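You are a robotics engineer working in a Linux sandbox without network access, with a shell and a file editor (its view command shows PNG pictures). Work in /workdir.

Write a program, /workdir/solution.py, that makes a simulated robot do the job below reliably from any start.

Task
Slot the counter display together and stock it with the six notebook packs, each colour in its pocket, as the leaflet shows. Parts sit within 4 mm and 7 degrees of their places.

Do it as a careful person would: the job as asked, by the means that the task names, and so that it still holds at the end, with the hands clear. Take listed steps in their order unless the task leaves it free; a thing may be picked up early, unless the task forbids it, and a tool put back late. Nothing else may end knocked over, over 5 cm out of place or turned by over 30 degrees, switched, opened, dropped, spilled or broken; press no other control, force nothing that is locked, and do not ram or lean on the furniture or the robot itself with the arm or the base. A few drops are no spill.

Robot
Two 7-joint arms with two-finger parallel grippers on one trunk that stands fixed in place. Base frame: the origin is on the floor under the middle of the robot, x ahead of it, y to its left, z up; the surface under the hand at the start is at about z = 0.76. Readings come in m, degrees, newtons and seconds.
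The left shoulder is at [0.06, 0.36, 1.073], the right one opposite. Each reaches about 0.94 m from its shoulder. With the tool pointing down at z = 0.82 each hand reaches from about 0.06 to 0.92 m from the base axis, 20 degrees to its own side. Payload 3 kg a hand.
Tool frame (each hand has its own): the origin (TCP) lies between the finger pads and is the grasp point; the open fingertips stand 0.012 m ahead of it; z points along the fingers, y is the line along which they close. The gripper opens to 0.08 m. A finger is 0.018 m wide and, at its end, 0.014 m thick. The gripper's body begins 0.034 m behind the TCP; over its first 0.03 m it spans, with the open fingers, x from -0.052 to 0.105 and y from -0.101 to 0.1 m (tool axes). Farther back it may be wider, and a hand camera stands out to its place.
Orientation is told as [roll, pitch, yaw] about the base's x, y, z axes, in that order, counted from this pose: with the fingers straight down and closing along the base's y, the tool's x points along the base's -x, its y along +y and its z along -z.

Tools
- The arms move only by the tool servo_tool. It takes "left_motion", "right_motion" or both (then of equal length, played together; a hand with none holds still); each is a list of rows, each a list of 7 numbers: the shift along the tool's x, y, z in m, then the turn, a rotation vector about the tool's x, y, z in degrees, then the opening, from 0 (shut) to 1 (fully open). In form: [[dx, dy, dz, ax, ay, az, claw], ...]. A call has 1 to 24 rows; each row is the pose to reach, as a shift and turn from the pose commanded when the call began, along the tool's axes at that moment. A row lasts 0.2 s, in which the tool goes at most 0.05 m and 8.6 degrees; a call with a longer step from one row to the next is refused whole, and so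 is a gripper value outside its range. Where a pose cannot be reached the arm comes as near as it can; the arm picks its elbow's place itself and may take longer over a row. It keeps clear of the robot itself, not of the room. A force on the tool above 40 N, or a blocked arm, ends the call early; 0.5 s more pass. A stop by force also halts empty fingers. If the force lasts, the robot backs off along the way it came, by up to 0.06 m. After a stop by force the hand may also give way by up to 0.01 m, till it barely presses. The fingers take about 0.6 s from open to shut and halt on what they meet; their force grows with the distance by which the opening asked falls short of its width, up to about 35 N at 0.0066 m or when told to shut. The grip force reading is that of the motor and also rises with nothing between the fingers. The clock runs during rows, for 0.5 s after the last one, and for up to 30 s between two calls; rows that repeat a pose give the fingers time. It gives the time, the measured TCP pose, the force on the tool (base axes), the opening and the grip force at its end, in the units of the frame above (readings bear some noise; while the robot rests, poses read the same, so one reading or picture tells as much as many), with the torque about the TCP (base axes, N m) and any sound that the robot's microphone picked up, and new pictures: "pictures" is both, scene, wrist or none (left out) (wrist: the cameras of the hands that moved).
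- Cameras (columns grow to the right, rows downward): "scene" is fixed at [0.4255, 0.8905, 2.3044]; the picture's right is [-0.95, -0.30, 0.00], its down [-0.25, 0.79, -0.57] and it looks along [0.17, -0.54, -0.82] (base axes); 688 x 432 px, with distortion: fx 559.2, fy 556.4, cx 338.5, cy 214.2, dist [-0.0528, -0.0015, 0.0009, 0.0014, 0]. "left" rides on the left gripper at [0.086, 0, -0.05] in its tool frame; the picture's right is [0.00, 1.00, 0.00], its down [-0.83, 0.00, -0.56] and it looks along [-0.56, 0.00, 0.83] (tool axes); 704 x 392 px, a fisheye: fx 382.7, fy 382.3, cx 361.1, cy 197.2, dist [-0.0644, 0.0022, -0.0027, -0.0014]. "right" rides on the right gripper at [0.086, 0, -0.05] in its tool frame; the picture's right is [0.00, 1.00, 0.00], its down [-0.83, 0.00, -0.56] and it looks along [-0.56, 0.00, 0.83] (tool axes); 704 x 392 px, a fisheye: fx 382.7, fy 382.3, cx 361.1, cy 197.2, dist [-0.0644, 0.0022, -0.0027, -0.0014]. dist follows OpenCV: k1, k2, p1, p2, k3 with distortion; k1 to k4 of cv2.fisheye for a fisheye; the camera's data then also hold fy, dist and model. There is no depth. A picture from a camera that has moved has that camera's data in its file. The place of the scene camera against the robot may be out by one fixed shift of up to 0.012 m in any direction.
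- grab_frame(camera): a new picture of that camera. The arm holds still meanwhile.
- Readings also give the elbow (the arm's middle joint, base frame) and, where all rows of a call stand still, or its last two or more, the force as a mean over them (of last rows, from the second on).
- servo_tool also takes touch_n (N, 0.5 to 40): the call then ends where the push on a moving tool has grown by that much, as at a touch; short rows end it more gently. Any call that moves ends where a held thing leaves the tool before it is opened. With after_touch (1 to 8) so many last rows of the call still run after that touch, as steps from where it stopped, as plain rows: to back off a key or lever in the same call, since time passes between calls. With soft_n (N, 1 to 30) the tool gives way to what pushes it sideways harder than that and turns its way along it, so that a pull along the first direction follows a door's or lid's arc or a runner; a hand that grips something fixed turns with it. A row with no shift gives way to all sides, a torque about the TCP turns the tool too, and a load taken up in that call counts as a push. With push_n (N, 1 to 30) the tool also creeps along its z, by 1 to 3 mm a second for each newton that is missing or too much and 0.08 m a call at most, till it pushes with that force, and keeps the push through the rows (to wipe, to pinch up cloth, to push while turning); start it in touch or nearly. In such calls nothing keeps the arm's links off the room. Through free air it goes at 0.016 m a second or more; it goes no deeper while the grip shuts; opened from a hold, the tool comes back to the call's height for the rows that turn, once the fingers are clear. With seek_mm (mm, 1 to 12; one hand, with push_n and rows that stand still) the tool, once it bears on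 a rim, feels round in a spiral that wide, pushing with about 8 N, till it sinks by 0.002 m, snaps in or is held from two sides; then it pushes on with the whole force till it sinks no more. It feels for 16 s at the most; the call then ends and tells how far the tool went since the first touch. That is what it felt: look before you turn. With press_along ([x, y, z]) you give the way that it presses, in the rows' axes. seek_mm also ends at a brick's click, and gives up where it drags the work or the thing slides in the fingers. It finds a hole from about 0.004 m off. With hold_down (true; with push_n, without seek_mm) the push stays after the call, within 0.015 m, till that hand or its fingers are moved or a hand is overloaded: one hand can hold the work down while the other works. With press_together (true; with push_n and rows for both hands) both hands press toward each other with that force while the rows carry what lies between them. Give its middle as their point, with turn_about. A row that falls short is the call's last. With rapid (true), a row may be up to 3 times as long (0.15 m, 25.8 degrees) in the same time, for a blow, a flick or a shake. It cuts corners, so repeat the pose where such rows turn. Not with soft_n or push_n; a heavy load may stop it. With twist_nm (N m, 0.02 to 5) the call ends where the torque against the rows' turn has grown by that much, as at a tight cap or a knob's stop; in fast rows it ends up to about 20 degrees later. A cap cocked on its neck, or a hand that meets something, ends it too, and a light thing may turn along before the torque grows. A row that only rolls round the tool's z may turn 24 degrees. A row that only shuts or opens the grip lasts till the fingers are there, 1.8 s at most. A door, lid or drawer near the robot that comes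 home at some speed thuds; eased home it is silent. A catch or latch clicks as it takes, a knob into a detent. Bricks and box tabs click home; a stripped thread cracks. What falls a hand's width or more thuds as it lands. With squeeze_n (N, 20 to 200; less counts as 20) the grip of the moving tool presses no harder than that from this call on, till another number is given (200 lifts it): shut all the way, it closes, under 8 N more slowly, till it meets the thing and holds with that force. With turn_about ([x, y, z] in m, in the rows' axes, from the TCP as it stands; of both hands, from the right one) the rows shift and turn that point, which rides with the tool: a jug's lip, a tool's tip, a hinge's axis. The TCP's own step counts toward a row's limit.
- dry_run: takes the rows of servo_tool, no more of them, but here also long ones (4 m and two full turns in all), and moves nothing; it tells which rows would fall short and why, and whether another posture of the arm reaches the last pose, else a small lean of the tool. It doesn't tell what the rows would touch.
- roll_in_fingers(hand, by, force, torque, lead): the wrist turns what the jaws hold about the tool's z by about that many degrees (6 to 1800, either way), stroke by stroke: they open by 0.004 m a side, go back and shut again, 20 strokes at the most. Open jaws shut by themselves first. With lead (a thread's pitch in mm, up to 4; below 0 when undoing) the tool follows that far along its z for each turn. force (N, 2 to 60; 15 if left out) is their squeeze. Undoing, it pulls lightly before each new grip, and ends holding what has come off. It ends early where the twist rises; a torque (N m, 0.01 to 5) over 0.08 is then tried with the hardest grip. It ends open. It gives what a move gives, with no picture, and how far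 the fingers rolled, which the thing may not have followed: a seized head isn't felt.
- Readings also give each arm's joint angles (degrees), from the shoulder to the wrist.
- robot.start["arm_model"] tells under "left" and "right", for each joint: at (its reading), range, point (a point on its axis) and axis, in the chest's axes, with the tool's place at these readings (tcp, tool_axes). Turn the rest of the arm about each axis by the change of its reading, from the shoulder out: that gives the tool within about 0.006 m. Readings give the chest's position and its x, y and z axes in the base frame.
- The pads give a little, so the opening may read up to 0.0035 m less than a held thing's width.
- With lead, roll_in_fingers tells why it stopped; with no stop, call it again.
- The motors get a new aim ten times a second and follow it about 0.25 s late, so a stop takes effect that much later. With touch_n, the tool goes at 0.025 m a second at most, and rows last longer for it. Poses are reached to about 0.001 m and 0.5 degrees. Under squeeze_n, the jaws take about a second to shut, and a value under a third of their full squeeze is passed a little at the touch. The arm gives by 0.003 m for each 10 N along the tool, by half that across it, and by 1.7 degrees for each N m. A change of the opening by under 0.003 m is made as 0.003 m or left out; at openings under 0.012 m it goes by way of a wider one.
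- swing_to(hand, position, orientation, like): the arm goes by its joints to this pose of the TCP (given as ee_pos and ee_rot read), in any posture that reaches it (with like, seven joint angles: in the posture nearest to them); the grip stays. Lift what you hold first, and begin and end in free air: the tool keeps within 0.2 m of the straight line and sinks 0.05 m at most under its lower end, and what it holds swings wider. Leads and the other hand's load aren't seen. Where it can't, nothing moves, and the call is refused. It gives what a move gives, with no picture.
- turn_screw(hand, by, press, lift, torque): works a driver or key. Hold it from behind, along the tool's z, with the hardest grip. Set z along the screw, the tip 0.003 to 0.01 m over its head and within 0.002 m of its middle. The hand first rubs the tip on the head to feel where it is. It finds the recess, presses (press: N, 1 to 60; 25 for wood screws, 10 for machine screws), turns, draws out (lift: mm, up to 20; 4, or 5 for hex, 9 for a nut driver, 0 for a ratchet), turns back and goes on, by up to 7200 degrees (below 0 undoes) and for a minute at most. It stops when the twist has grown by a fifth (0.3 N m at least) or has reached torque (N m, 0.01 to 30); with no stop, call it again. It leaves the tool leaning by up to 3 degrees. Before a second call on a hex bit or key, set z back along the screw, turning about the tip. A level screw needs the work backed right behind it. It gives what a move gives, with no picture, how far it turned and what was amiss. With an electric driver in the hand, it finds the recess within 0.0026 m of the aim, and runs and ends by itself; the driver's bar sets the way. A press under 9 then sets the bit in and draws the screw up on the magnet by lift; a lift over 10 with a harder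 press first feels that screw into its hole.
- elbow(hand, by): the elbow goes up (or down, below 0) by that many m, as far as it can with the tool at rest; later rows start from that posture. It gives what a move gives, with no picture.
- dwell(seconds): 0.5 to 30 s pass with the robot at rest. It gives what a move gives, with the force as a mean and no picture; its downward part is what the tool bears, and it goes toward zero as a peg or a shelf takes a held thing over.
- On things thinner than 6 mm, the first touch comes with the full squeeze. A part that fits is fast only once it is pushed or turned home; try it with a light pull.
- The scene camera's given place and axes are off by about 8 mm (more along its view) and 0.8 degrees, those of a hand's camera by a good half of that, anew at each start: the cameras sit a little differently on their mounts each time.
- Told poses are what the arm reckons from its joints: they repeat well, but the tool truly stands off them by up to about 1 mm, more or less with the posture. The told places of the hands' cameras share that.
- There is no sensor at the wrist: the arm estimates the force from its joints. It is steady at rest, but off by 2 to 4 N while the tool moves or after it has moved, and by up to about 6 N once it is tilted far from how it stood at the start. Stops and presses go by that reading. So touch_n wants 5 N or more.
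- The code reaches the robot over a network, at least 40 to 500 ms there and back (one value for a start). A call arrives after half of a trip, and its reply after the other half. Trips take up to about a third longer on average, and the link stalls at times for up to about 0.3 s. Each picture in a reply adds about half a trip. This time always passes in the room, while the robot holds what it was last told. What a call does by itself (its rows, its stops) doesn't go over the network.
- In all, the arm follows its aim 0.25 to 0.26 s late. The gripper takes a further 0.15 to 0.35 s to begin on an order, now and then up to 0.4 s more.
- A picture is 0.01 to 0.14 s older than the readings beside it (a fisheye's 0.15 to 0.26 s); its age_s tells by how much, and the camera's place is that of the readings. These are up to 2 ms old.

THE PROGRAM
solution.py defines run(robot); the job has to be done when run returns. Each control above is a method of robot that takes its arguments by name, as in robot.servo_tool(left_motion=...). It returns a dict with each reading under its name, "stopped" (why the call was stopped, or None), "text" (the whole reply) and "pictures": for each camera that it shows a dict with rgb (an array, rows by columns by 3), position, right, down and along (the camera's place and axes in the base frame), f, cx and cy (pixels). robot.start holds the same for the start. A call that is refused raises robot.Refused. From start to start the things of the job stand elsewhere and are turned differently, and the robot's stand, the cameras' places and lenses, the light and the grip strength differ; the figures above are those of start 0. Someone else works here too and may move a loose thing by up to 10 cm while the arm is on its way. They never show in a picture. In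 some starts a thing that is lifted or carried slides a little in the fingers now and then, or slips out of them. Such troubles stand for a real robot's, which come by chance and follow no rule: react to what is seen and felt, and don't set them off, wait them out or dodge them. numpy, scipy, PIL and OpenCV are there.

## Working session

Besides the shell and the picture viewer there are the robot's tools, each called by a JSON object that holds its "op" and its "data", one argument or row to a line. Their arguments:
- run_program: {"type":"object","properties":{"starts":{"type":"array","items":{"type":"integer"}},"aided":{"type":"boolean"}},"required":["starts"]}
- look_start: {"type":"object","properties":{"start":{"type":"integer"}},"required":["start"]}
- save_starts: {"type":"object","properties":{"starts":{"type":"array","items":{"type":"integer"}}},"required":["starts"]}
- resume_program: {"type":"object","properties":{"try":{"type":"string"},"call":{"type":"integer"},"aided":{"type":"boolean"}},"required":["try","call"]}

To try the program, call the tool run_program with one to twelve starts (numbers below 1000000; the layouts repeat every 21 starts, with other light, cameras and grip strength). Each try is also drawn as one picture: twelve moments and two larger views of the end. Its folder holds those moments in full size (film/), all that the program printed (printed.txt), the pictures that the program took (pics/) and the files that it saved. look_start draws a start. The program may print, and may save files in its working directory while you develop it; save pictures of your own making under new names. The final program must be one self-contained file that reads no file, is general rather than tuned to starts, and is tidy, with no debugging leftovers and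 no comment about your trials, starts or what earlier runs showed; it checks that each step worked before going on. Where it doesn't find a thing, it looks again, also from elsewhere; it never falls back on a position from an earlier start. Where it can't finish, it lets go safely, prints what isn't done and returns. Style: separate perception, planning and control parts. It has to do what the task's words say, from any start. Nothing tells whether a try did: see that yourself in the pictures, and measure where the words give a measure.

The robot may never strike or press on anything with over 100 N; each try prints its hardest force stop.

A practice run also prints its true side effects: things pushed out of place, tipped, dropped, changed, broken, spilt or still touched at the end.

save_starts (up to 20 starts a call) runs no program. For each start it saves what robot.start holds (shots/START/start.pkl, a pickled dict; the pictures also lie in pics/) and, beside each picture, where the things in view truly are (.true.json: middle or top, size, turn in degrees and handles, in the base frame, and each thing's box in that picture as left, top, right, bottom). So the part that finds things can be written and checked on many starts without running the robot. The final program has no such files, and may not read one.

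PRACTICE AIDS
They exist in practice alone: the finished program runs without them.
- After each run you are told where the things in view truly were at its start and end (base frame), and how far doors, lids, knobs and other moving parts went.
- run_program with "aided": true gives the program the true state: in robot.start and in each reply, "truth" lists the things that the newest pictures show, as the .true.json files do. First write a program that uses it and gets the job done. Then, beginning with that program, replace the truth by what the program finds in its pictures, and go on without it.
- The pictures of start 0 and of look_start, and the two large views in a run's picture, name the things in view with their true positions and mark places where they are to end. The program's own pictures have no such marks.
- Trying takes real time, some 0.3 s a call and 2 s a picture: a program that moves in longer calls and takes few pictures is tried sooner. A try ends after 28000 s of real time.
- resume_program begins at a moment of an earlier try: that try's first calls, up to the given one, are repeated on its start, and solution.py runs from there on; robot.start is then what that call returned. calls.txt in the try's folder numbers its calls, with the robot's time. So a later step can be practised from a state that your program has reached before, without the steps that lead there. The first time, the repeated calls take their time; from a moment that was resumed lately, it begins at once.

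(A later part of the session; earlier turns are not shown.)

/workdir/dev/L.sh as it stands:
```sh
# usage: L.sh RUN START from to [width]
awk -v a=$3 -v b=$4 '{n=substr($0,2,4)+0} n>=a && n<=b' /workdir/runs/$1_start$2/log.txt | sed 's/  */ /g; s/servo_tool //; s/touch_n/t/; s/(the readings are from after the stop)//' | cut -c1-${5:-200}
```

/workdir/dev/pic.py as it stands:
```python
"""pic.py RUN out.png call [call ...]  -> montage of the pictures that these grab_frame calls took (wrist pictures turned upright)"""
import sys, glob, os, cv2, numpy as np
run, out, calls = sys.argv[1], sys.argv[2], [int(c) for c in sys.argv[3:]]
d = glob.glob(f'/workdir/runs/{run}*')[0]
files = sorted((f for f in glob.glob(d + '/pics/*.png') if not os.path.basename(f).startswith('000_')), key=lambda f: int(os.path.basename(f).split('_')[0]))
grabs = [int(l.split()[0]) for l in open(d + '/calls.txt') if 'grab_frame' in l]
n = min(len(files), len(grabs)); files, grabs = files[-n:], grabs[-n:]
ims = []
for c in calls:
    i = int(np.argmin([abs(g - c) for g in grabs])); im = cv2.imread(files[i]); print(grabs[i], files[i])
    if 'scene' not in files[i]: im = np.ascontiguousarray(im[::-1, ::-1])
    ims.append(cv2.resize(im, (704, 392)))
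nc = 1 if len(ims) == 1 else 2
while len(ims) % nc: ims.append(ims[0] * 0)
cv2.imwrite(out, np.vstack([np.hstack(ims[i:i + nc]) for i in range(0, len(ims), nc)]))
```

View /workdir/v/a.png

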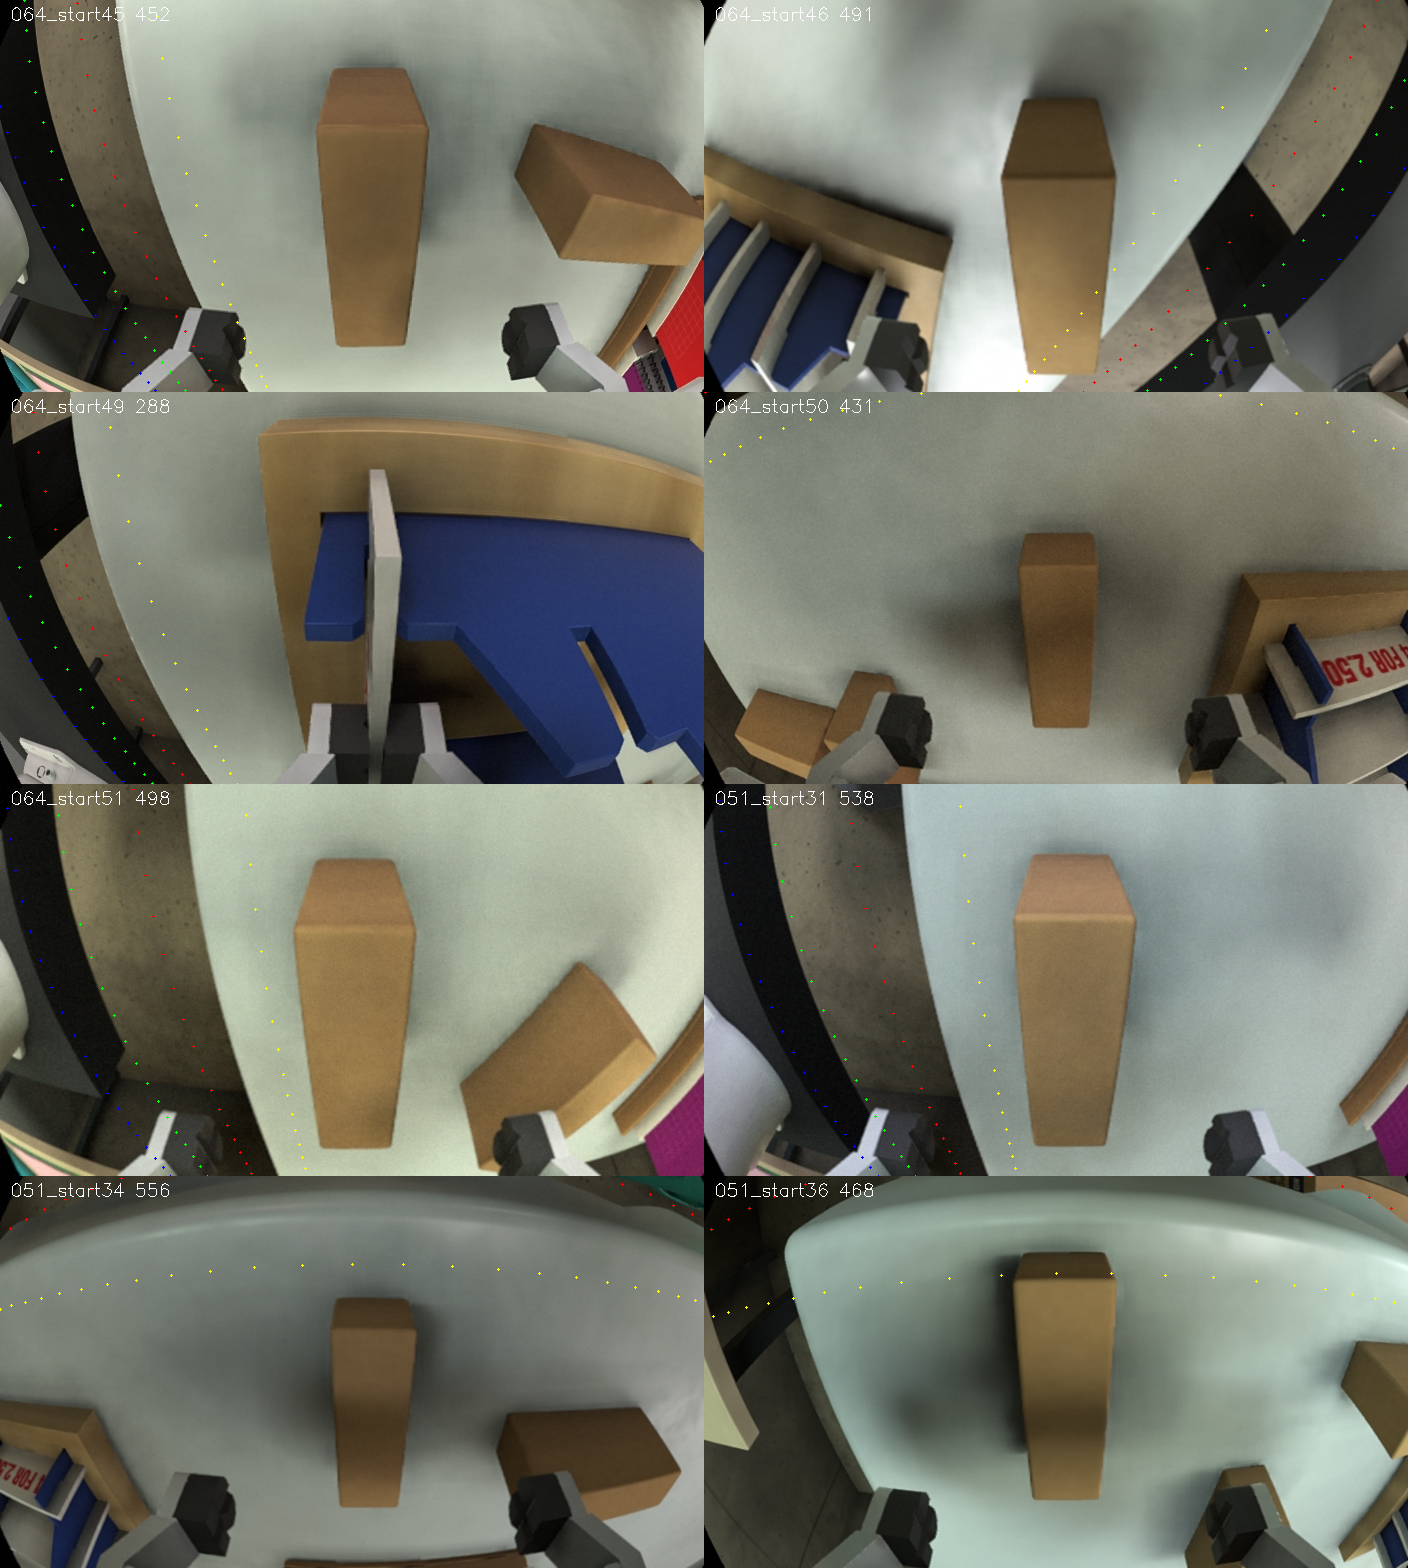

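```bash
cd /workdir && cat dev/x_pinch.py; cat dev/x_wall.py; bash dev/L.sh 064 46 640 680 220; python dev/pic.py 064_start46 v/a.png 661 664 667 670
```

```text
def _work(s):
    t, arms = s.table, s.arms
    part = t.lost.pop(); t.loose.append([part]); part.pose = pose((0.5432, -0.3468, 0.775), -45.18, 0, 90)
    s.locate(part, [s.overlook(part)], 0.02)
    pinches, way, place = plan_raise(part, t.scene())
    pinches = {h: (raised(tool, -0.004), out) for h, (tool, out) in pinches.items()}
    def move(shifts, outward=0.0, **options):
        return arms.follow({hand: [pose(shift + outward * share * out) @ arms.aim[hand]
                                   for shift, share in zip(shifts, np.linspace(0, 1, len(shifts) + 1)[1:])]
                            for hand, (_, out) in pinches.items()}, **options)
    s.hover({hand: pose(PINCH_GAP * out) @ tool for hand, (tool, out) in pinches.items()})
    move(np.linspace(-0.005, -0.05, 10)[:, None] * EZ, touch_n=10)
    move(np.zeros((16, 3)), -PINCH_GAP - 0.005, touch_n=8)
    move(np.zeros((2, 3)), -_CFG['squeeze'])
    back = unit(way[1] * (1, 1, 0)); r, h = 0.1 - PINCH_INSET, 0.015
    arc = [back * (r - r * np.cos(a) + h * np.sin(a)) + EZ * (r * np.sin(a) + h * np.cos(a) - h) for a in np.radians(np.linspace(0, 90, _CFG['rows'] + 1)[1:])]
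    arms.follow({hand: [pose(shift) @ arms.aim[hand] for shift in arc + arc[-1:]] + [pose(arc[-1] + k * out) @ arms.aim[hand] for k in (0.004, 0.009, 0.015)] for hand, (_, out) in pinches.items()})
    for h in HANDS: arms.picture(h)
    move(np.outer((0.01, 0.03, 0.05), EZ))
    raise _Done
Job.work = _work

def _work(s):
    t, arms = s.table, s.arms
    part = t.lost.pop(); t.loose.append([part]); part.pose = pose((0.5432, -0.3468, 0.775), -45.18, 0, 90)
    hand = 'right'
    rho, press, slide, shut = _CFG.get('rho', 14), _CFG.get('press', 0.004), _CFG.get('slide', 0.012), _CFG.get('shut', 0.009)
    L, th = 0.1, 0.03
    a = th - 0.08 * np.sin(np.radians(rho))
    out = _CFG.get('side', -1) * part.pose[:3, 0] * np.sign(part.pose[0, 0])
    F = pose((part.middle - out * (L - 0.05)) * (1, 1, 0) + TABLE_Z * EZ, np.degrees(np.arctan2(out[1], out[0])))
    def tool(theta, yaw, w=0.08, dx=0.0, dz=0.0):
        A = F @ pose((dx, 0, dz)) @ pose(pitch=-theta) @ pose((L, 0, a))
        return A @ pose(pitch=rho + max(0, theta - _CFG.get('last', 55))) @ tool_pose((-w / 2, 0, FINGER_TIP), yaw)
    for y in (90, -90):
        tt = np.array([tool(k, y) for k in range(0, 91, 10)]); w = Wrist(hand, tt)
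        _log(y, reaches(hand, tt).astype(int), 'tilt', tilt_of(tt).round(), 'str', w.stretch.round(2), 'bend', w.bend.round(), 'roll', w.roll.round(), 'twist', w.twist.round())
    yaws = sorted((90, -90), key=lambda y: -reaches(hand, np.array([tool(k, y) for k in range(0, 91, 10)])).sum())
    _log('yaws', yaws, [round(clearance(hand_movers(0.08), [tool(k, y) for k in range(0, 91, 10)], [TABLE, *t.scene(without=[part])]).min(), 4) for y in (90, -90)])
    yaw = yaws[0]
    s.look_from(hand, tool(0, yaw, dx=0.004, dz=0.04))
    watch = _CFG.get('watch')
    if watch: s.look_at('left', part.middle, (60, 45, 75), distances=(0.36, 0.4, 0.45, 0.5), slants=((35, 12), (45, 0)))
    arms.straight(hand, tool(0, yaw, dx=0.005, dz=0.028))
    s.lower(hand, 0.034, 6)
    dz = (arms.tool(hand) - tool(0, yaw))[2, 3]; _log('dz', dz)
    f0 = arms.force(hand)
    def rows(poses, ws):
        motion = [[*pose_step(inverse(arms.aim[hand]) @ p).tolist(), w / 0.08] for p, w in zip(poses, ws)]
        arms.state = arms.call('servo_tool', **{hand + '_motion': motion}); arms.claw[hand] = ws[-1] / 0.08
        arms.aim[hand] = arms.tool(hand) if arms.state['stopped'] else poses[-1]
        _log('   F', ((arms.force(hand) - f0) @ F[:3, :3]).round(1), 'w', arms.opening(hand), 'grip', arms.state[hand + '_gripper_force'], 'lag', ((arms.tool(hand) - poses[-1])[:3, 3] @ F[:3, :3] * 1e3).round(1))
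        arms.picture('left' if watch else hand)
    rows([tool(0, yaw, dx=d, dz=dz + 0.001) for d in (0.003, 0.001, -0.001)], [0.08] * 3)
    for group in _CFG['prog']:
        rows([tool(th_, yaw, w / 1000, -x / 1000, dz - p / 1000) for th_, w, x, p in group], [g[1] / 1000 for g in group])
    arms.straight(hand, raised(arms.aim[hand], 0.04), 0.01); arms.picture(hand)
    _dump(s, 'lost')
    raise _Done
Job.work = _work
[ 642 1217.3] part green pack True (-0.13 0.47 -0.12 | 0.13 0.37 0.77) sup 0.70
[ 642 1217.3] ===== fit pink pack
[ 646 1229.6] confirm pack rack True (2.76 0.33 -0.00 | -0.00 0.00 0.05) sup 0.73
[ 646 1229.6] part pink pack True (-1.16 0.53 0.00 | 0.18 -0.00 0.16) sup 0.64
[ 649 1237.0] . {'t': 8.0} r [ 0.7365 -0.2014 0.8881] F[0.1, 0.9, 0.5] w0.0346
[ 653 1241.4] close_on pink pack right (0.0 0.0 123.0 | 0.00 0.00 -180.00) tool (736.7 -201.4 889.0 | -0.18 0.00 85.65) True w 0.0296
[ 653 1241.4] lift pink pack right
[ 655 1244.8] . {} STOP row 3 (right hand): the held thing left the tool; the comman r [ 0.7367 -0.2011 1.0181] F[0.9, 1.2, -0.2] w0.008
[ 655 1244.8] Trouble: the right hand was stopped in row 3 (right hand): the held thing left the tool; the commanded pose is now the measured one
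[ 655 1244.8] TRAVEL FAIL right (736.8 -201.2 923.6 | -0.13 -0.09 85.52) -> (544.8 89.3 1090.0 | 0.00 -0.00 93.48) at (736.7 -201.1 1018.1 | -0.10 -0.10 85.50) q [143.3, -65.0, -106.5, 87.3, -63.4, 75.8, -41.8] -> [143.5
[ 655 1244.8] RECOVER
[ 656 1246.0] Trouble: the right hand has lost what it held
[ 656 1246.0] RECOVER
[ 656 1246.0] SLIP/LOST pink pack (736.9 -200.6 895.1 | 0.20 0.10 -94.50)
[ 673 1270.2] confirm pack rack True (-1.24 0.81 -0.00 | -0.00 -0.00 0.15) sup 0.66
[ 673 1270.2] confirm post stand True (-1.80 2.31 -0.00 | 0.00 0.00 0.06) sup 0.84
[ 673 1270.2] way round pink pack (0.00 0.00 0.00 | 0.00 0.00 180.00)
[ 673 1270.2] FOUND pink pack 4 (750.9 -201.5 799.8 | 90.21 -0.07 -95.19) rel (247.8 213.8 39.8 | 90.21 -0.07 -8.68) sup 0.78
[ 673 1270.2] ===== fit pink pack
[ 674 1280.3] nudge pack (750.9 -201.5 799.8 | 90.21 -0.07 -95.19)
[ 674 1280.3] Trouble: the pink pack cannot be gripped where it is
[ 674 1280.3] RECOVER
[ 678 1293.6] ===== fit pink pack
[ 678 1293.6] nudge pack (750.9 -201.5 799.8 | 90.21 -0.07 -95.19)
[ 678 1293.6] Trouble: the pink pack cannot be gripped where it is
[ 678 1293.6] RECOVER
[ 678 1293.6] ===== fit pink pack
[ 678 1293.6] nudge pack (750.9 -201.5 799.8 | 90.21 -0.07 -95.19)
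[ 678 1293.6] Trouble: the pink pack cannot be gripped where it is
[ 678 1293.6] RECOVER
[ 678 1293.6] ===== fit pink pack
[ 678 1293.6] nudge pack (750.9 -201.5 799.8 | 90.21 -0.07 -95.19)
[ 678 1293.6] Trouble: the pink pack cannot be gripped where it is
[ 678 1293.6] RECOVER
[ 678 1293.6] ===== fit pink pack
[ 678 1293.6] nudge pack (750.9 -201.5 799.8 | 90.21 -0.07 -95.19)
[ 678 1293.6] Trouble: the pink pack cannot be gripped where it is
[ 680 1326.1] end; cpu 146
664 /workdir/runs/064_start46/pics/717_right.png
664 /workdir/runs/064_start46/pics/717_right.png
667 /workdir/runs/064_start46/pics/720_right.png
670 /workdir/runs/064_start46/pics/723_right.png
```

View /workdir/v/a.png

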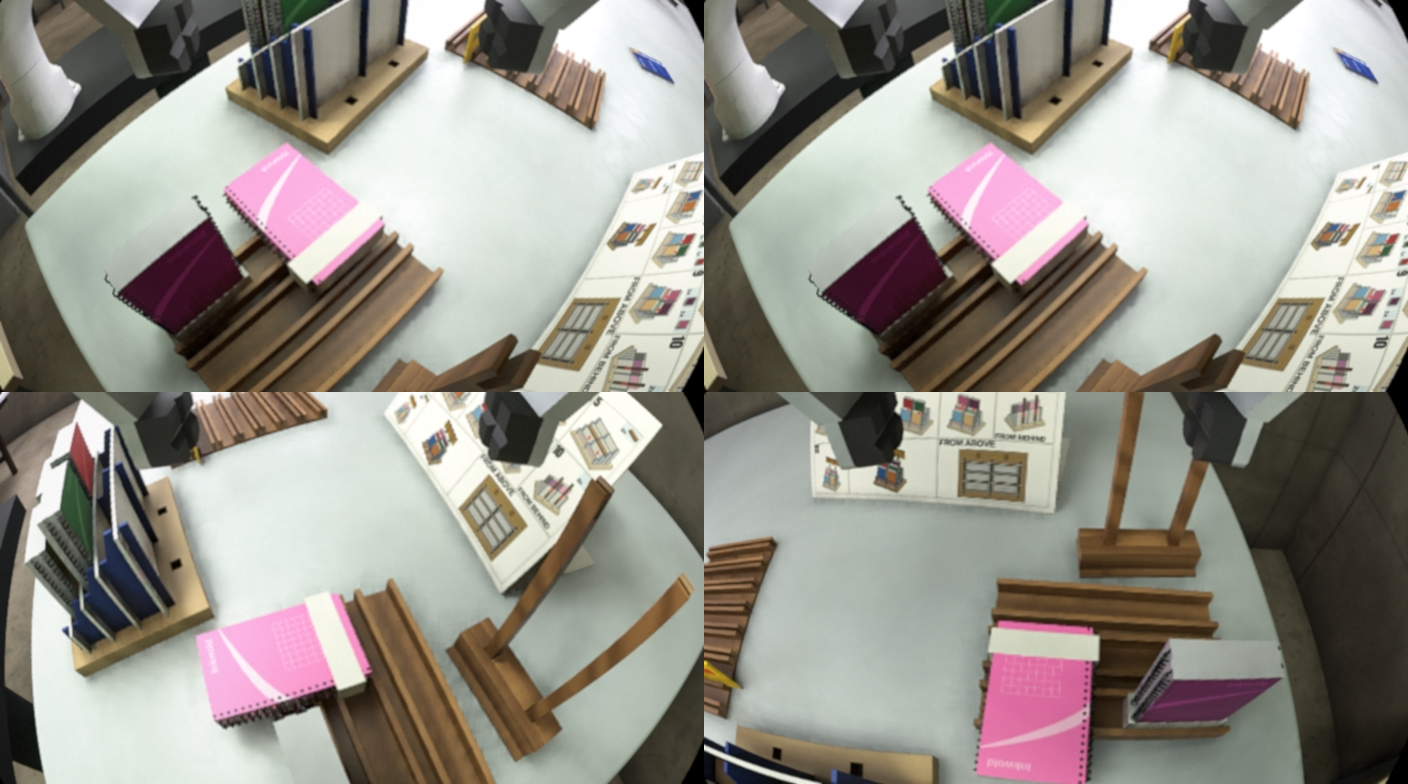

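```bash
cd /workdir && for d in runs/*/; do n=$(basename $d); [ -f $d/log.txt ] || continue; grep -q TESTDROP $d/log.txt && continue; grep -E "SLIP/LOST|FOUND" $d/log.txt | sed 's/  */ /g' | cut -c1-150 | sed "s/^/$n /" | head -8; done | grep -E "^0(2[7-9]|3[0-9]|4|5[01]|64)" | grep -vE "NOT FOUND" | head -120
```

```text
027_start18 [ 356 683.0] SLIP/LOST low riser (437.5 245.4 760.0 | 0.00 0.00 0.40)
027_start18 [ 371 709.6] FOUND low riser 4 (389.9 269.5 759.4 | -0.38 -0.23 0.69) rel (-237.2 -145.9 -0.6 | -0.38 -0.23 90.79) sup 0.83
027_start22 [ 39 99.7] SLIP/LOST low riser (563.2 71.4 760.0 | 0.00 0.00 96.46)
027_start22 [ 54 127.9] FOUND low riser 4 (553.9 147.1 759.2 | -0.85 0.56 96.34) rel (-239.1 -208.1 -0.8 | -0.85 0.56 -175.97) sup 0.90
027_start33 [ 28 87.8] SLIP/LOST low riser (543.9 189.3 760.0 | 0.00 0.00 74.77)
027_start33 [ 49 136.6] FOUND low riser 6 (544.9 188.1 759.9 | 0.39 -0.19 75.22) rel (-105.4 -266.5 -0.1 | 0.39 -0.19 175.60) sup 0.68
027_start33 [ 51 146.8] SLIP/LOST low riser (545.0 188.0 760.0 | 0.00 -0.00 75.22)
027_start33 [ 66 176.1] FOUND low riser 4 (548.5 191.3 760.3 | -0.75 -0.88 75.33) rel (-100.1 -267.6 0.3 | -0.75 -0.88 176.55) sup 0.68
027_start33 [ 70 191.3] SLIP/LOST low riser (548.3 191.2 760.0 | -0.00 -0.00 75.32)
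027_start33 [ 92 241.9] FOUND low riser 6 (546.0 189.2 760.3 | 1.45 0.06 75.36) rel (-107.0 -266.4 0.3 | 1.45 0.06 175.58) sup 0.59
028_start21 [ 173 374.7] SLIP/LOST panel (758.4 72.5 970.2 | 0.30 -0.80 151.60)
028_start21 [ 190 398.7] FOUND panel 4 (637.9 128.6 809.2 | 90.36 42.97 -114.58) rel (-183.7 101.5 49.2 | 90.36 42.97 -23.04) sup 0.85
028_start21 [ 568 963.2] SLIP/LOST red pack (534.9 -24.3 934.5 | 0.20 0.10 -91.10)
028_start21 [ 586 990.3] FOUND red pack 4 (646.1 -76.8 774.8 | -90.69 -0.15 -92.69) rel (20.9 114.7 14.8 | -90.69 -0.15 -1.11) sup 0.79
028_start21 [ 751 1270.5] SLIP/LOST purple pack (556.8 -107.9 845.6 | 0.04 0.06 -91.63)
028_start24 [ 646 1131.7] SLIP/LOST tall riser (562.4 -315.3 959.9 | 0.10 0.10 169.90)
028_start24 [ 663 1160.7] FOUND tall riser 4 (554.7 -342.6 772.6 | -89.42 0.36 168.37) rel (263.5 9.4 12.6 | -89.42 0.36 -99.58) sup 0.93
028_start24 [ 956 1750.1] SLIP/LOST header (630.6 -82.5 998.3 | -0.12 0.13 -91.99)
028_start24 [ 972 1780.3] FOUND header 4 (629.0 -117.2 911.1 | 177.89 -89.70 -90.49) rel (35.6 74.6 151.1 | 177.89 -89.70 1.77) sup 0.76
028_start25 [ 696 1243.0] SLIP/LOST tall riser (557.7 87.8 785.9 | 0.25 -0.01 -88.78)
028_start25 [ 713 1272.8] FOUND tall riser 4 (560.2 69.6 898.8 | 5.19 -30.89 -90.76) rel (-36.6 28.5 138.8 | 5.19 -30.89 -2.01) sup 0.80
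028_start27 [ 441 955.6] SLIP/LOST low riser (465.0 285.3 760.0 | 0.00 0.00 90.00)
028_start27 [ 456 984.9] FOUND low riser 4 (466.0 282.3 758.8 | -2.11 0.20 89.97) rel (-380.2 -72.8 -1.2 | -2.11 0.20 -179.42) sup 0.82
028_start29 [ 829 1562.7] SLIP/LOST header (657.4 -33.3 998.5 | -0.06 0.17 -98.62)
028_start29 [ 844 1593.0] FOUND header 4 (703.4 170.0 787.8 | -92.24 -0.81 -110.82) rel (-210.5 89.5 27.8 | -92.24 -0.81 -12.85) sup 0.95
028_start29 [ 900 1703.4] SLIP/LOST header (657.9 -36.9 999.0 | 0.71 0.66 -97.55)
028_start29 [ 914 1731.3] FOUND header 4 (704.4 187.1 786.2 | -90.27 -0.92 -110.47) rel (-227.9 88.3 26.2 | -90.27 -0.92 -12.47) sup 0.95
028_start29 [ 976 1845.1] SLIP/LOST header (657.7 -38.6 998.7 | 0.49 -0.19 -97.53)
028_start30 [ 301 614.9] SLIP/LOST low riser (470.9 256.0 794.7 | -0.10 -0.10 49.00)
028_start30 [ 320 649.0] FOUND low riser 4 (471.9 254.7 758.5 | -1.37 0.13 29.12) rel (-316.4 -56.0 -1.5 | -1.37 0.13 118.99) sup 0.86
028_start30 [ 404 820.1] SLIP/LOST price board (542.3 261.4 797.3 | -0.50 0.00 -91.20)
028_start30 [ 423 851.6] FOUND price board 4 (541.7 263.1 765.8 | -0.40 -0.02 -91.22) rel (-324.1 13.4 5.8 | -0.40 -0.02 -1.39) sup 0.89
031_start38 [ 280 592.5] SLIP/LOST low board (624.0 361.9 801.5 | 0.30 -0.10 -89.90)
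031_start38 [ 298 623.2] FOUND low board 4 (622.9 367.4 765.8 | -0.23 0.00 -89.53) rel (-315.2 104.6 5.8 | -0.23 0.00 -1.41) sup 0.89
031_start42 [ 426 1022.4] SLIP/LOST low riser (464.8 340.0 877.9 | -0.10 -0.10 89.90)
031_start42 [ 445 1059.3] FOUND low riser 4 (466.3 337.7 760.0 | -0.00 -0.00 89.01) rel (-388.5 -85.1 -0.0 | -0.00 -0.00 -178.71) sup 0.90
031_start42 [ 730 1657.6] SLIP/LOST post (725.4 -130.6 833.6 | -4.97 -4.35 179.74)
031_start42 [ 746 1689.3] FOUND post 4 (962.4 -156.8 767.0 | 173.53 90.00 0.00) rel (87.7 429.9 7.0 | 81.33 90.00 0.00) sup 0.95
031_start42 [ 827 1870.3] SLIP/LOST post (606.0 -108.0 836.5 | -7.95 -7.73 178.49)
031_start42 [ 845 1902.9] FOUND post 4 (934.7 -79.2 767.0 | 172.95 90.00 0.00) rel (10.8 398.9 7.0 | 80.71 90.00 0.00) sup 0.93
038_start35 [ 535 1075.3] SLIP/LOST tall riser (581.5 -339.3 965.5 | 0.19 0.40 106.17)
038_start35 [ 553 1101.3] FOUND tall riser 4 (599.8 -355.2 810.6 | 90.28 -71.20 27.79) rel (405.5 78.0 50.6 | 90.28 -71.20 117.55) sup 0.89
038_start35 [ 598 1194.1] SLIP/LOST blue pack (717.7 -319.8 800.9 | 0.30 0.10 -92.30)
038_start35 [ 614 1221.3] FOUND blue pack 4 (718.7 -318.7 766.9 | 0.40 -0.07 -92.10) rel (370.6 196.0 6.9 | 0.40 -0.07 -2.39) sup 0.78
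038_start35 [ 823 1596.4] SLIP/LOST post (660.4 26.3 832.3 | 6.39 5.73 2.53)
038_start35 [ 841 1630.0] FOUND post 4 (729.4 -21.1 767.0 | 90.00 0.00 142.55) rel (72.3 209.9 7.0 | 90.00 0.00 -127.56) sup 0.94
038_start35 [ 863 1684.6] SLIP/LOST post (734.8 34.4 802.0 | 89.80 0.40 142.60)
038_start35 [ 881 1721.1] FOUND post 4 (891.8 239.3 767.0 | 52.55 -90.00 0.00) rel (-187.7 372.8 7.0 | 142.45 -90.00 0.00) sup 0.93
038_start42 [ 370 967.4] SLIP/LOST low board (627.7 264.5 791.2 | -0.10 0.00 -90.90)
038_start42 [ 388 1001.8] FOUND low board 4 (626.3 265.9 766.5 | 0.08 0.06 -91.15) rel (-318.6 99.6 6.5 | 0.08 0.06 0.50) sup 0.89
038_start42 [ 528 1311.1] SLIP/LOST low riser (473.5 243.9 955.8 | 0.10 -0.20 51.00)
038_start42 [ 547 1347.5] FOUND low riser 4 (416.3 307.6 760.0 | 0.00 -0.00 58.62) rel (-353.9 -110.5 0.0 | -0.00 -0.00 150.48) sup 0.91
038_start44 [ 292 724.1] SLIP/LOST panel (702.0 -21.8 949.7 | 0.90 -0.60 132.60)
038_start44 [ 312 762.6] FOUND panel 4 (620.7 60.4 827.3 | 0.48 76.56 125.61) rel (-119.6 109.5 67.3 | 0.48 76.56 -144.97) sup 0.80
038_start44 [ 358 842.5] SLIP/LOST price board (531.8 280.1 800.8 | 0.20 0.20 -95.60)
038_start44 [ 377 871.5] FOUND price board 4 (531.9 284.1 765.6 | -0.19 0.00 -95.55) rel (-343.3 22.9 5.6 | -0.19 0.00 -6.18) sup 0.91
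038_start44 [ 531 1141.8] SLIP/LOST low riser (440.6 371.2 795.4 | -0.20 0.10 89.60)
038_start44 [ 549 1174.8] FOUND low riser 4 (441.1 368.7 760.0 | -0.00 0.00 89.94) rel (-429.5 -68.3 -0.0 | -0.00 -0.00 179.36) sup 0.86
038_start44 [ 858 1735.9] SLIP/LOST purple pack (539.6 -116.2 965.8 | -0.00 -0.20 -89.80)
038_start44 [ 875 1762.8] FOUND purple pack 4 (611.1 -282.0 800.3 | -89.99 0.43 -147.79) rel (222.8 94.2 40.3 | -89.99 0.43 -58.45) sup 0.80
039_start1 [ 29 91.7] SLIP/LOST red pack (637.9 -595.2 785.0 | 35.00 0.00 -6.76)
041_start13 [ 25 79.1] SLIP/LOST red pack (483.2 -298.7 775.2 | 38.00 0.00 -11.16)
041_start13 [ 39 102.7] FOUND red pack 4 (485.8 -297.2 775.0 | 90.00 0.00 -11.24) rel (333.8 -252.8 15.0 | 90.00 -0.00 79.65) sup 0.76
042_start13 [ 28 78.7] SLIP/LOST red pack (540.4 -345.0 775.2 | 38.00 0.00 -44.93)
042_start13 [ 42 104.0] FOUND red pack 4 (543.2 -346.8 775.0 | 90.00 0.00 -45.18) rel (383.1 -194.5 15.0 | 90.00 -0.00 45.76) sup 0.77
042_start13 [ 65 145.0] SLIP/LOST red pack (589.0 -392.9 810.0 | 135.18 90.00 0.00)
042_start13 [ 79 168.6] FOUND red pack 4 (542.0 -346.4 775.0 | 90.00 0.00 -45.47) rel (382.7 -195.7 15.0 | 90.00 -0.00 45.47) sup 0.78
046_start13 [ 53 128.6] SLIP/LOST red pack (543.2 -346.8 775.0 | 90.00 0.00 -45.18)
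046_start13 [ 66 151.1] FOUND red pack 4 (537.8 -358.1 775.0 | 90.00 0.00 -32.22) rel (394.5 -199.7 15.0 | 90.00 -0.00 58.72) sup 0.76
048_start13 [ 69 173.0] SLIP/LOST red pack (542.4 -345.6 810.0 | 135.09 90.00 0.00)
048_start13 [ 84 199.4] FOUND red pack 4 (546.2 -342.7 775.0 | 90.00 0.00 -43.46) rel (379.0 -191.5 15.0 | 90.00 -0.00 47.47) sup 0.77
048_start13 [ 107 257.9] SLIP/LOST red pack (546.2 -342.7 810.0 | 133.46 90.00 0.00)
048_start13 [ 123 289.1] FOUND red pack 4 (550.3 -344.0 775.0 | 90.00 0.00 -44.30) rel (380.2 -187.5 15.0 | 90.00 -0.00 46.63) sup 0.78
048_start13 [ 156 373.9] SLIP/LOST red pack (538.6 -340.1 810.0 | 132.96 90.00 0.00)
048_start13 [ 174 407.3] FOUND red pack 4 (545.6 -343.9 775.0 | 90.00 0.00 -44.10) rel (380.2 -192.1 15.0 | 90.00 -0.00 46.84) sup 0.78
051_start36 [ 719 1294.2] SLIP/LOST pink pack (564.0 -25.5 846.0 | 0.00 0.00 -90.50)
051_start36 [ 734 1319.0] FOUND pink pack 4 (566.5 -26.9 845.5 | 0.53 -0.19 -88.55) rel (-53.7 28.8 85.5 | 0.53 -0.19 2.08) sup 0.77
051_start37 [ 299 708.1] SLIP/LOST low riser (439.9 288.8 794.7 | 0.00 0.00 89.90)
051_start37 [ 318 744.3] FOUND low riser 4 (443.5 284.7 760.0 | -0.00 0.00 83.52) rel (-352.4 -84.7 -0.0 | 0.00 0.00 174.76) sup 0.85
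051_start37 [ 539 1142.8] SLIP/LOST low riser (424.4 144.5 937.3 | 0.10 0.00 -10.20)
051_start37 [ 556 1173.2] FOUND low riser 4 (416.6 193.5 760.0 | -0.00 -0.00 -10.32) rel (-261.7 -109.3 0.0 | 0.00 0.00 80.98) sup 0.91
064_start46 [ 407 792.5] SLIP/LOST low riser (463.6 343.5 795.1 | -0.10 -0.30 90.10)
064_start46 [ 427 828.7] FOUND low riser 4 (463.5 340.9 760.0 | -0.00 0.00 89.99) rel (-311.5 -42.3 0.0 | -0.00 -0.00 176.73) sup 0.90
064_start46 [ 656 1246.0] SLIP/LOST pink pack (736.9 -200.6 895.1 | 0.20 0.10 -94.50)
064_start46 [ 673 1270.2] FOUND pink pack 4 (750.9 -201.5 799.8 | 90.21 -0.07 -95.19) rel (247.8 213.8 39.8 | 90.21 -0.07 -8.68) sup 0.78
064_start50 [ 123 298.9] SLIP/LOST panel (661.1 26.3 970.6 | 1.80 -0.30 95.60)
064_start50 [ 140 326.0] FOUND panel 4 (620.4 80.0 820.8 | -89.80 60.78 16.19) rel (-94.7 100.0 60.8 | -89.80 60.78 103.98) sup 0.76
```

```bash
cd /workdir && cat dev/slips.py | head -30; for d in runs/0{1,2,3}*/; do n=$(basename $d); [ -f $d/log.txt ] || continue; grep -q TESTDROP $d/log.txt && continue; grep -E "left the tool" $d/log.txt | head -3 | sed 's/  */ /g; s/the held thing left.*measured one//' | cut -c1-200 | sed "s/^/$n /"; done | grep -v Trouble | head -60
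```

```text
import re,glob,sys
tot=0
for d in sorted(sum((glob.glob(f'/workdir/runs/{p}*') for p in sys.argv[1:]),[])):
    try: L=open(d+'/log.txt').read().split('\n')
    except: continue
    out=[];cur=None
    for l in L:
        m=re.match(r'\[\s*(\d+)\s+([\d.]+)\]\s+close_on (.*?) (left|right) \((\S+) (\S+) (\S+) \| .*\) True',l)
        if m: cur=[m.group(3),float(m.group(2)),m.group(5),m.group(7),0,'']; out.append(cur); continue
        m=re.search(r'held (True|False) moved \((\S+) (\S+) (\S+) \| (\S+) (\S+) (\S+)\)',l)
        if m and cur and (abs(float(m.group(4)))>3 or m.group(1)=='False'): cur[5]+=f' slide[{m.group(1)[0]} {m.group(2)},{m.group(4)},{m.group(6)}]'
        m=re.match(r'\[\s*\d+\s+([\d.]+)',l)
        if m and 'STOP' in l and 'left the tool' in l and cur: cur[5]+=f' DROP@{float(m.group(1))-cur[1]:.1f}s'
    tot+=len(out)
    if out: print(d.split('/')[-1],len(out),[f"{i}:{c[0]} x{c[2]} z{c[3]}{c[5]}" for i,c in enumerate(out) if c[5]])
print(tot)
013_start0 [ 40 70.0] . servo_tool {} STOP row 6 (left hand):  l [0.4396 0.1665 0.8234] F[-0.9, -0.7, -0.7] w0.0243
023_start0 [ 845 1500.2] . servo_tool {} STOP row 15 (right hand): the held thing left the tool; the comma r [ 0.7488 -0.158 1.0627] F[1.0, -0.9, 0.3] w0.0
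025_start1 [ 257 574.8] . servo_tool {} STOP row 5 (left hand): the held thing left the tool; the command l [0.5645 0.3398 0.8418] F[0.4, 0.5, -2.0] w0.0
025_start8 [ 44 109.1] . servo_tool {} STOP row 6 (right hand): the held thing left the tool; the comman r [ 0.5147 -0.2706 0.8055] F[0.6, -0.2, 1.1] w0.0248
025_start8 [ 453 872.2] . servo_tool {} STOP row 7 (left hand): the held thing left the tool; the command heard: thud l [0.6565 0.2982 1.0495] F[1.3, -0.1, -1.7] w0.0
026_start10 [ 381 871.3] . servo_tool {} STOP row 4 (left hand): the held thing left the tool; the command l [0.8258 0.4304 1.0527] F[1.1, -0.8, -1.7] w0.0
026_start11 [ 76 169.1] . servo_tool {} STOP row 18 (right hand): the held thing left the tool; the comma r [ 0.5254 -0.4168 0.9784] F[0.3, 2.5, -0.5] w0.0265
026_start11 [ 804 1675.4] . servo_tool {} STOP row 5 (right hand): the held thing left the tool; the comman r [ 0.7891 -0.4733 0.9425] F[0.5, 1.3, -0.5] w0.0
026_start2 [ 185 426.1] . servo_tool {} STOP row 4 (left hand): the held thing left the tool; the command heard: thud l [0.678 0.0568 1.1108] F[-0.7, 2.5, -2.9] w0.0
026_start7 [ 524 1022.4] . servo_tool {} STOP row 16 (right hand): the held thing left the tool; the comma r [ 0.5603 -0.2014 1.0143] F[1.2, 0.5, -0.7] w0.0262
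028_start21 [ 173 374.7] . servo_tool {} STOP row 22 (left hand):  heard: thud l [0.7104 0.0992 1.096 ] F[0.8, -0.8, 0.8] w0.0
028_start21 [ 568 963.2] . servo_tool {} STOP row 13 (right hand):  r [ 0.5345 -0.0245 1.0575] F[-0.6, 0.1, -0.7] w0.0
028_start24 [ 646 1131.7] . servo_tool {} STOP row 5 (right hand):  heard: thud r [ 0.5624 -0.3152 0.9919] F[0.6, 2.4, 1.3] w0.0256
028_start30 [ 301 614.9] . servo_tool {} STOP row 9 (left hand):  l [0.4709 0.256 0.8127] F[0.3, -0.2, 0.6] w0.0257
028_start30 [ 404 820.1] . servo_tool {} STOP row 5 (left hand):  l [0.5441 0.3294 0.8413] F[0.3, -0.3, 0.6] w0.0
031_start38 [ 280 592.5] . servo_tool {} STOP row 7 (left hand): the held thing left the tool; the command l [0.6235 0.43 0.8754] F[-0.9, -1.2, -0.6] w0.0
031_start42 [ 426 1022.4] . servo_tool {} STOP row 3 (left hand): the held thing left the tool; the command l [0.4648 0.34 0.8959] F[0.2, -0.6, -1.3] w0.0246
031_start42 [ 730 1657.6] . servo_tool {} STOP row 7 (right hand): the held thing left the tool; the comman r [ 0.7355 -0.1504 1.0601] F[-1.5, -0.8, -1.4] w0.0
031_start42 [ 827 1870.3] . servo_tool {} STOP row 11 (right hand): the held thing left the tool; the comma r [ 0.6285 -0.1401 1.0607] F[-2.2, -0.1, -1.2] w0.0
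037_start38 [ 19 86.2] . servo_tool {} STOP row 1 (right hand): the held thing left the tool; the comman r [ 0.3897 -0.3382 0.8046] F[-1.5, -0.9, 3.1] w0.0257
037_start38 [ 19 86.2] 2 stopped in row 1 (right hand): the held thing left the tool; the commanded pose is now the [-1.5 -0.9 3.1] (389.7 -338.2 804.6 | 0.20 0.20 90.00) [-13.3, 5.1, 14.3, 167.1, -10.4, 8.3, -78
038_start35 [ 535 1075.3] . servo_tool {} STOP row 7 (right hand):  r [ 0.5899 -0.3679 0.9977] F[-0.7, -2.4, -0.5] w0.0262
038_start35 [ 597 1192.9] . servo_tool {} STOP row 7 (right hand):  r [ 0.7172 -0.32 0.9419] F[-0.2, -1.5, -2.2] w0.0216
038_start42 [ 370 967.4] . servo_tool {} STOP row 6 (left hand):  l [0.6289 0.3325 0.8652] F[0.0, -0.6, -1.9] w0.0
038_start42 [ 528 1311.1] . servo_tool {} STOP row 11 (left hand):  heard: thud l [0.4735 0.2438 0.9738] F[0.7, 0.2, -1.8] w0.0256
038_start44 [ 292 724.1] . servo_tool {} STOP row 22 (left hand):  heard: thud l [0.666 0.0203 1.0753] F[-0.4, -0.4, -0.3] w0.0
038_start44 [ 294 725.3] . servo_tool {} STOP row 1 (left hand):  l [0.6661 0.0204 1.0857] F[0.3, -0.4, 0.0] w0.0
```

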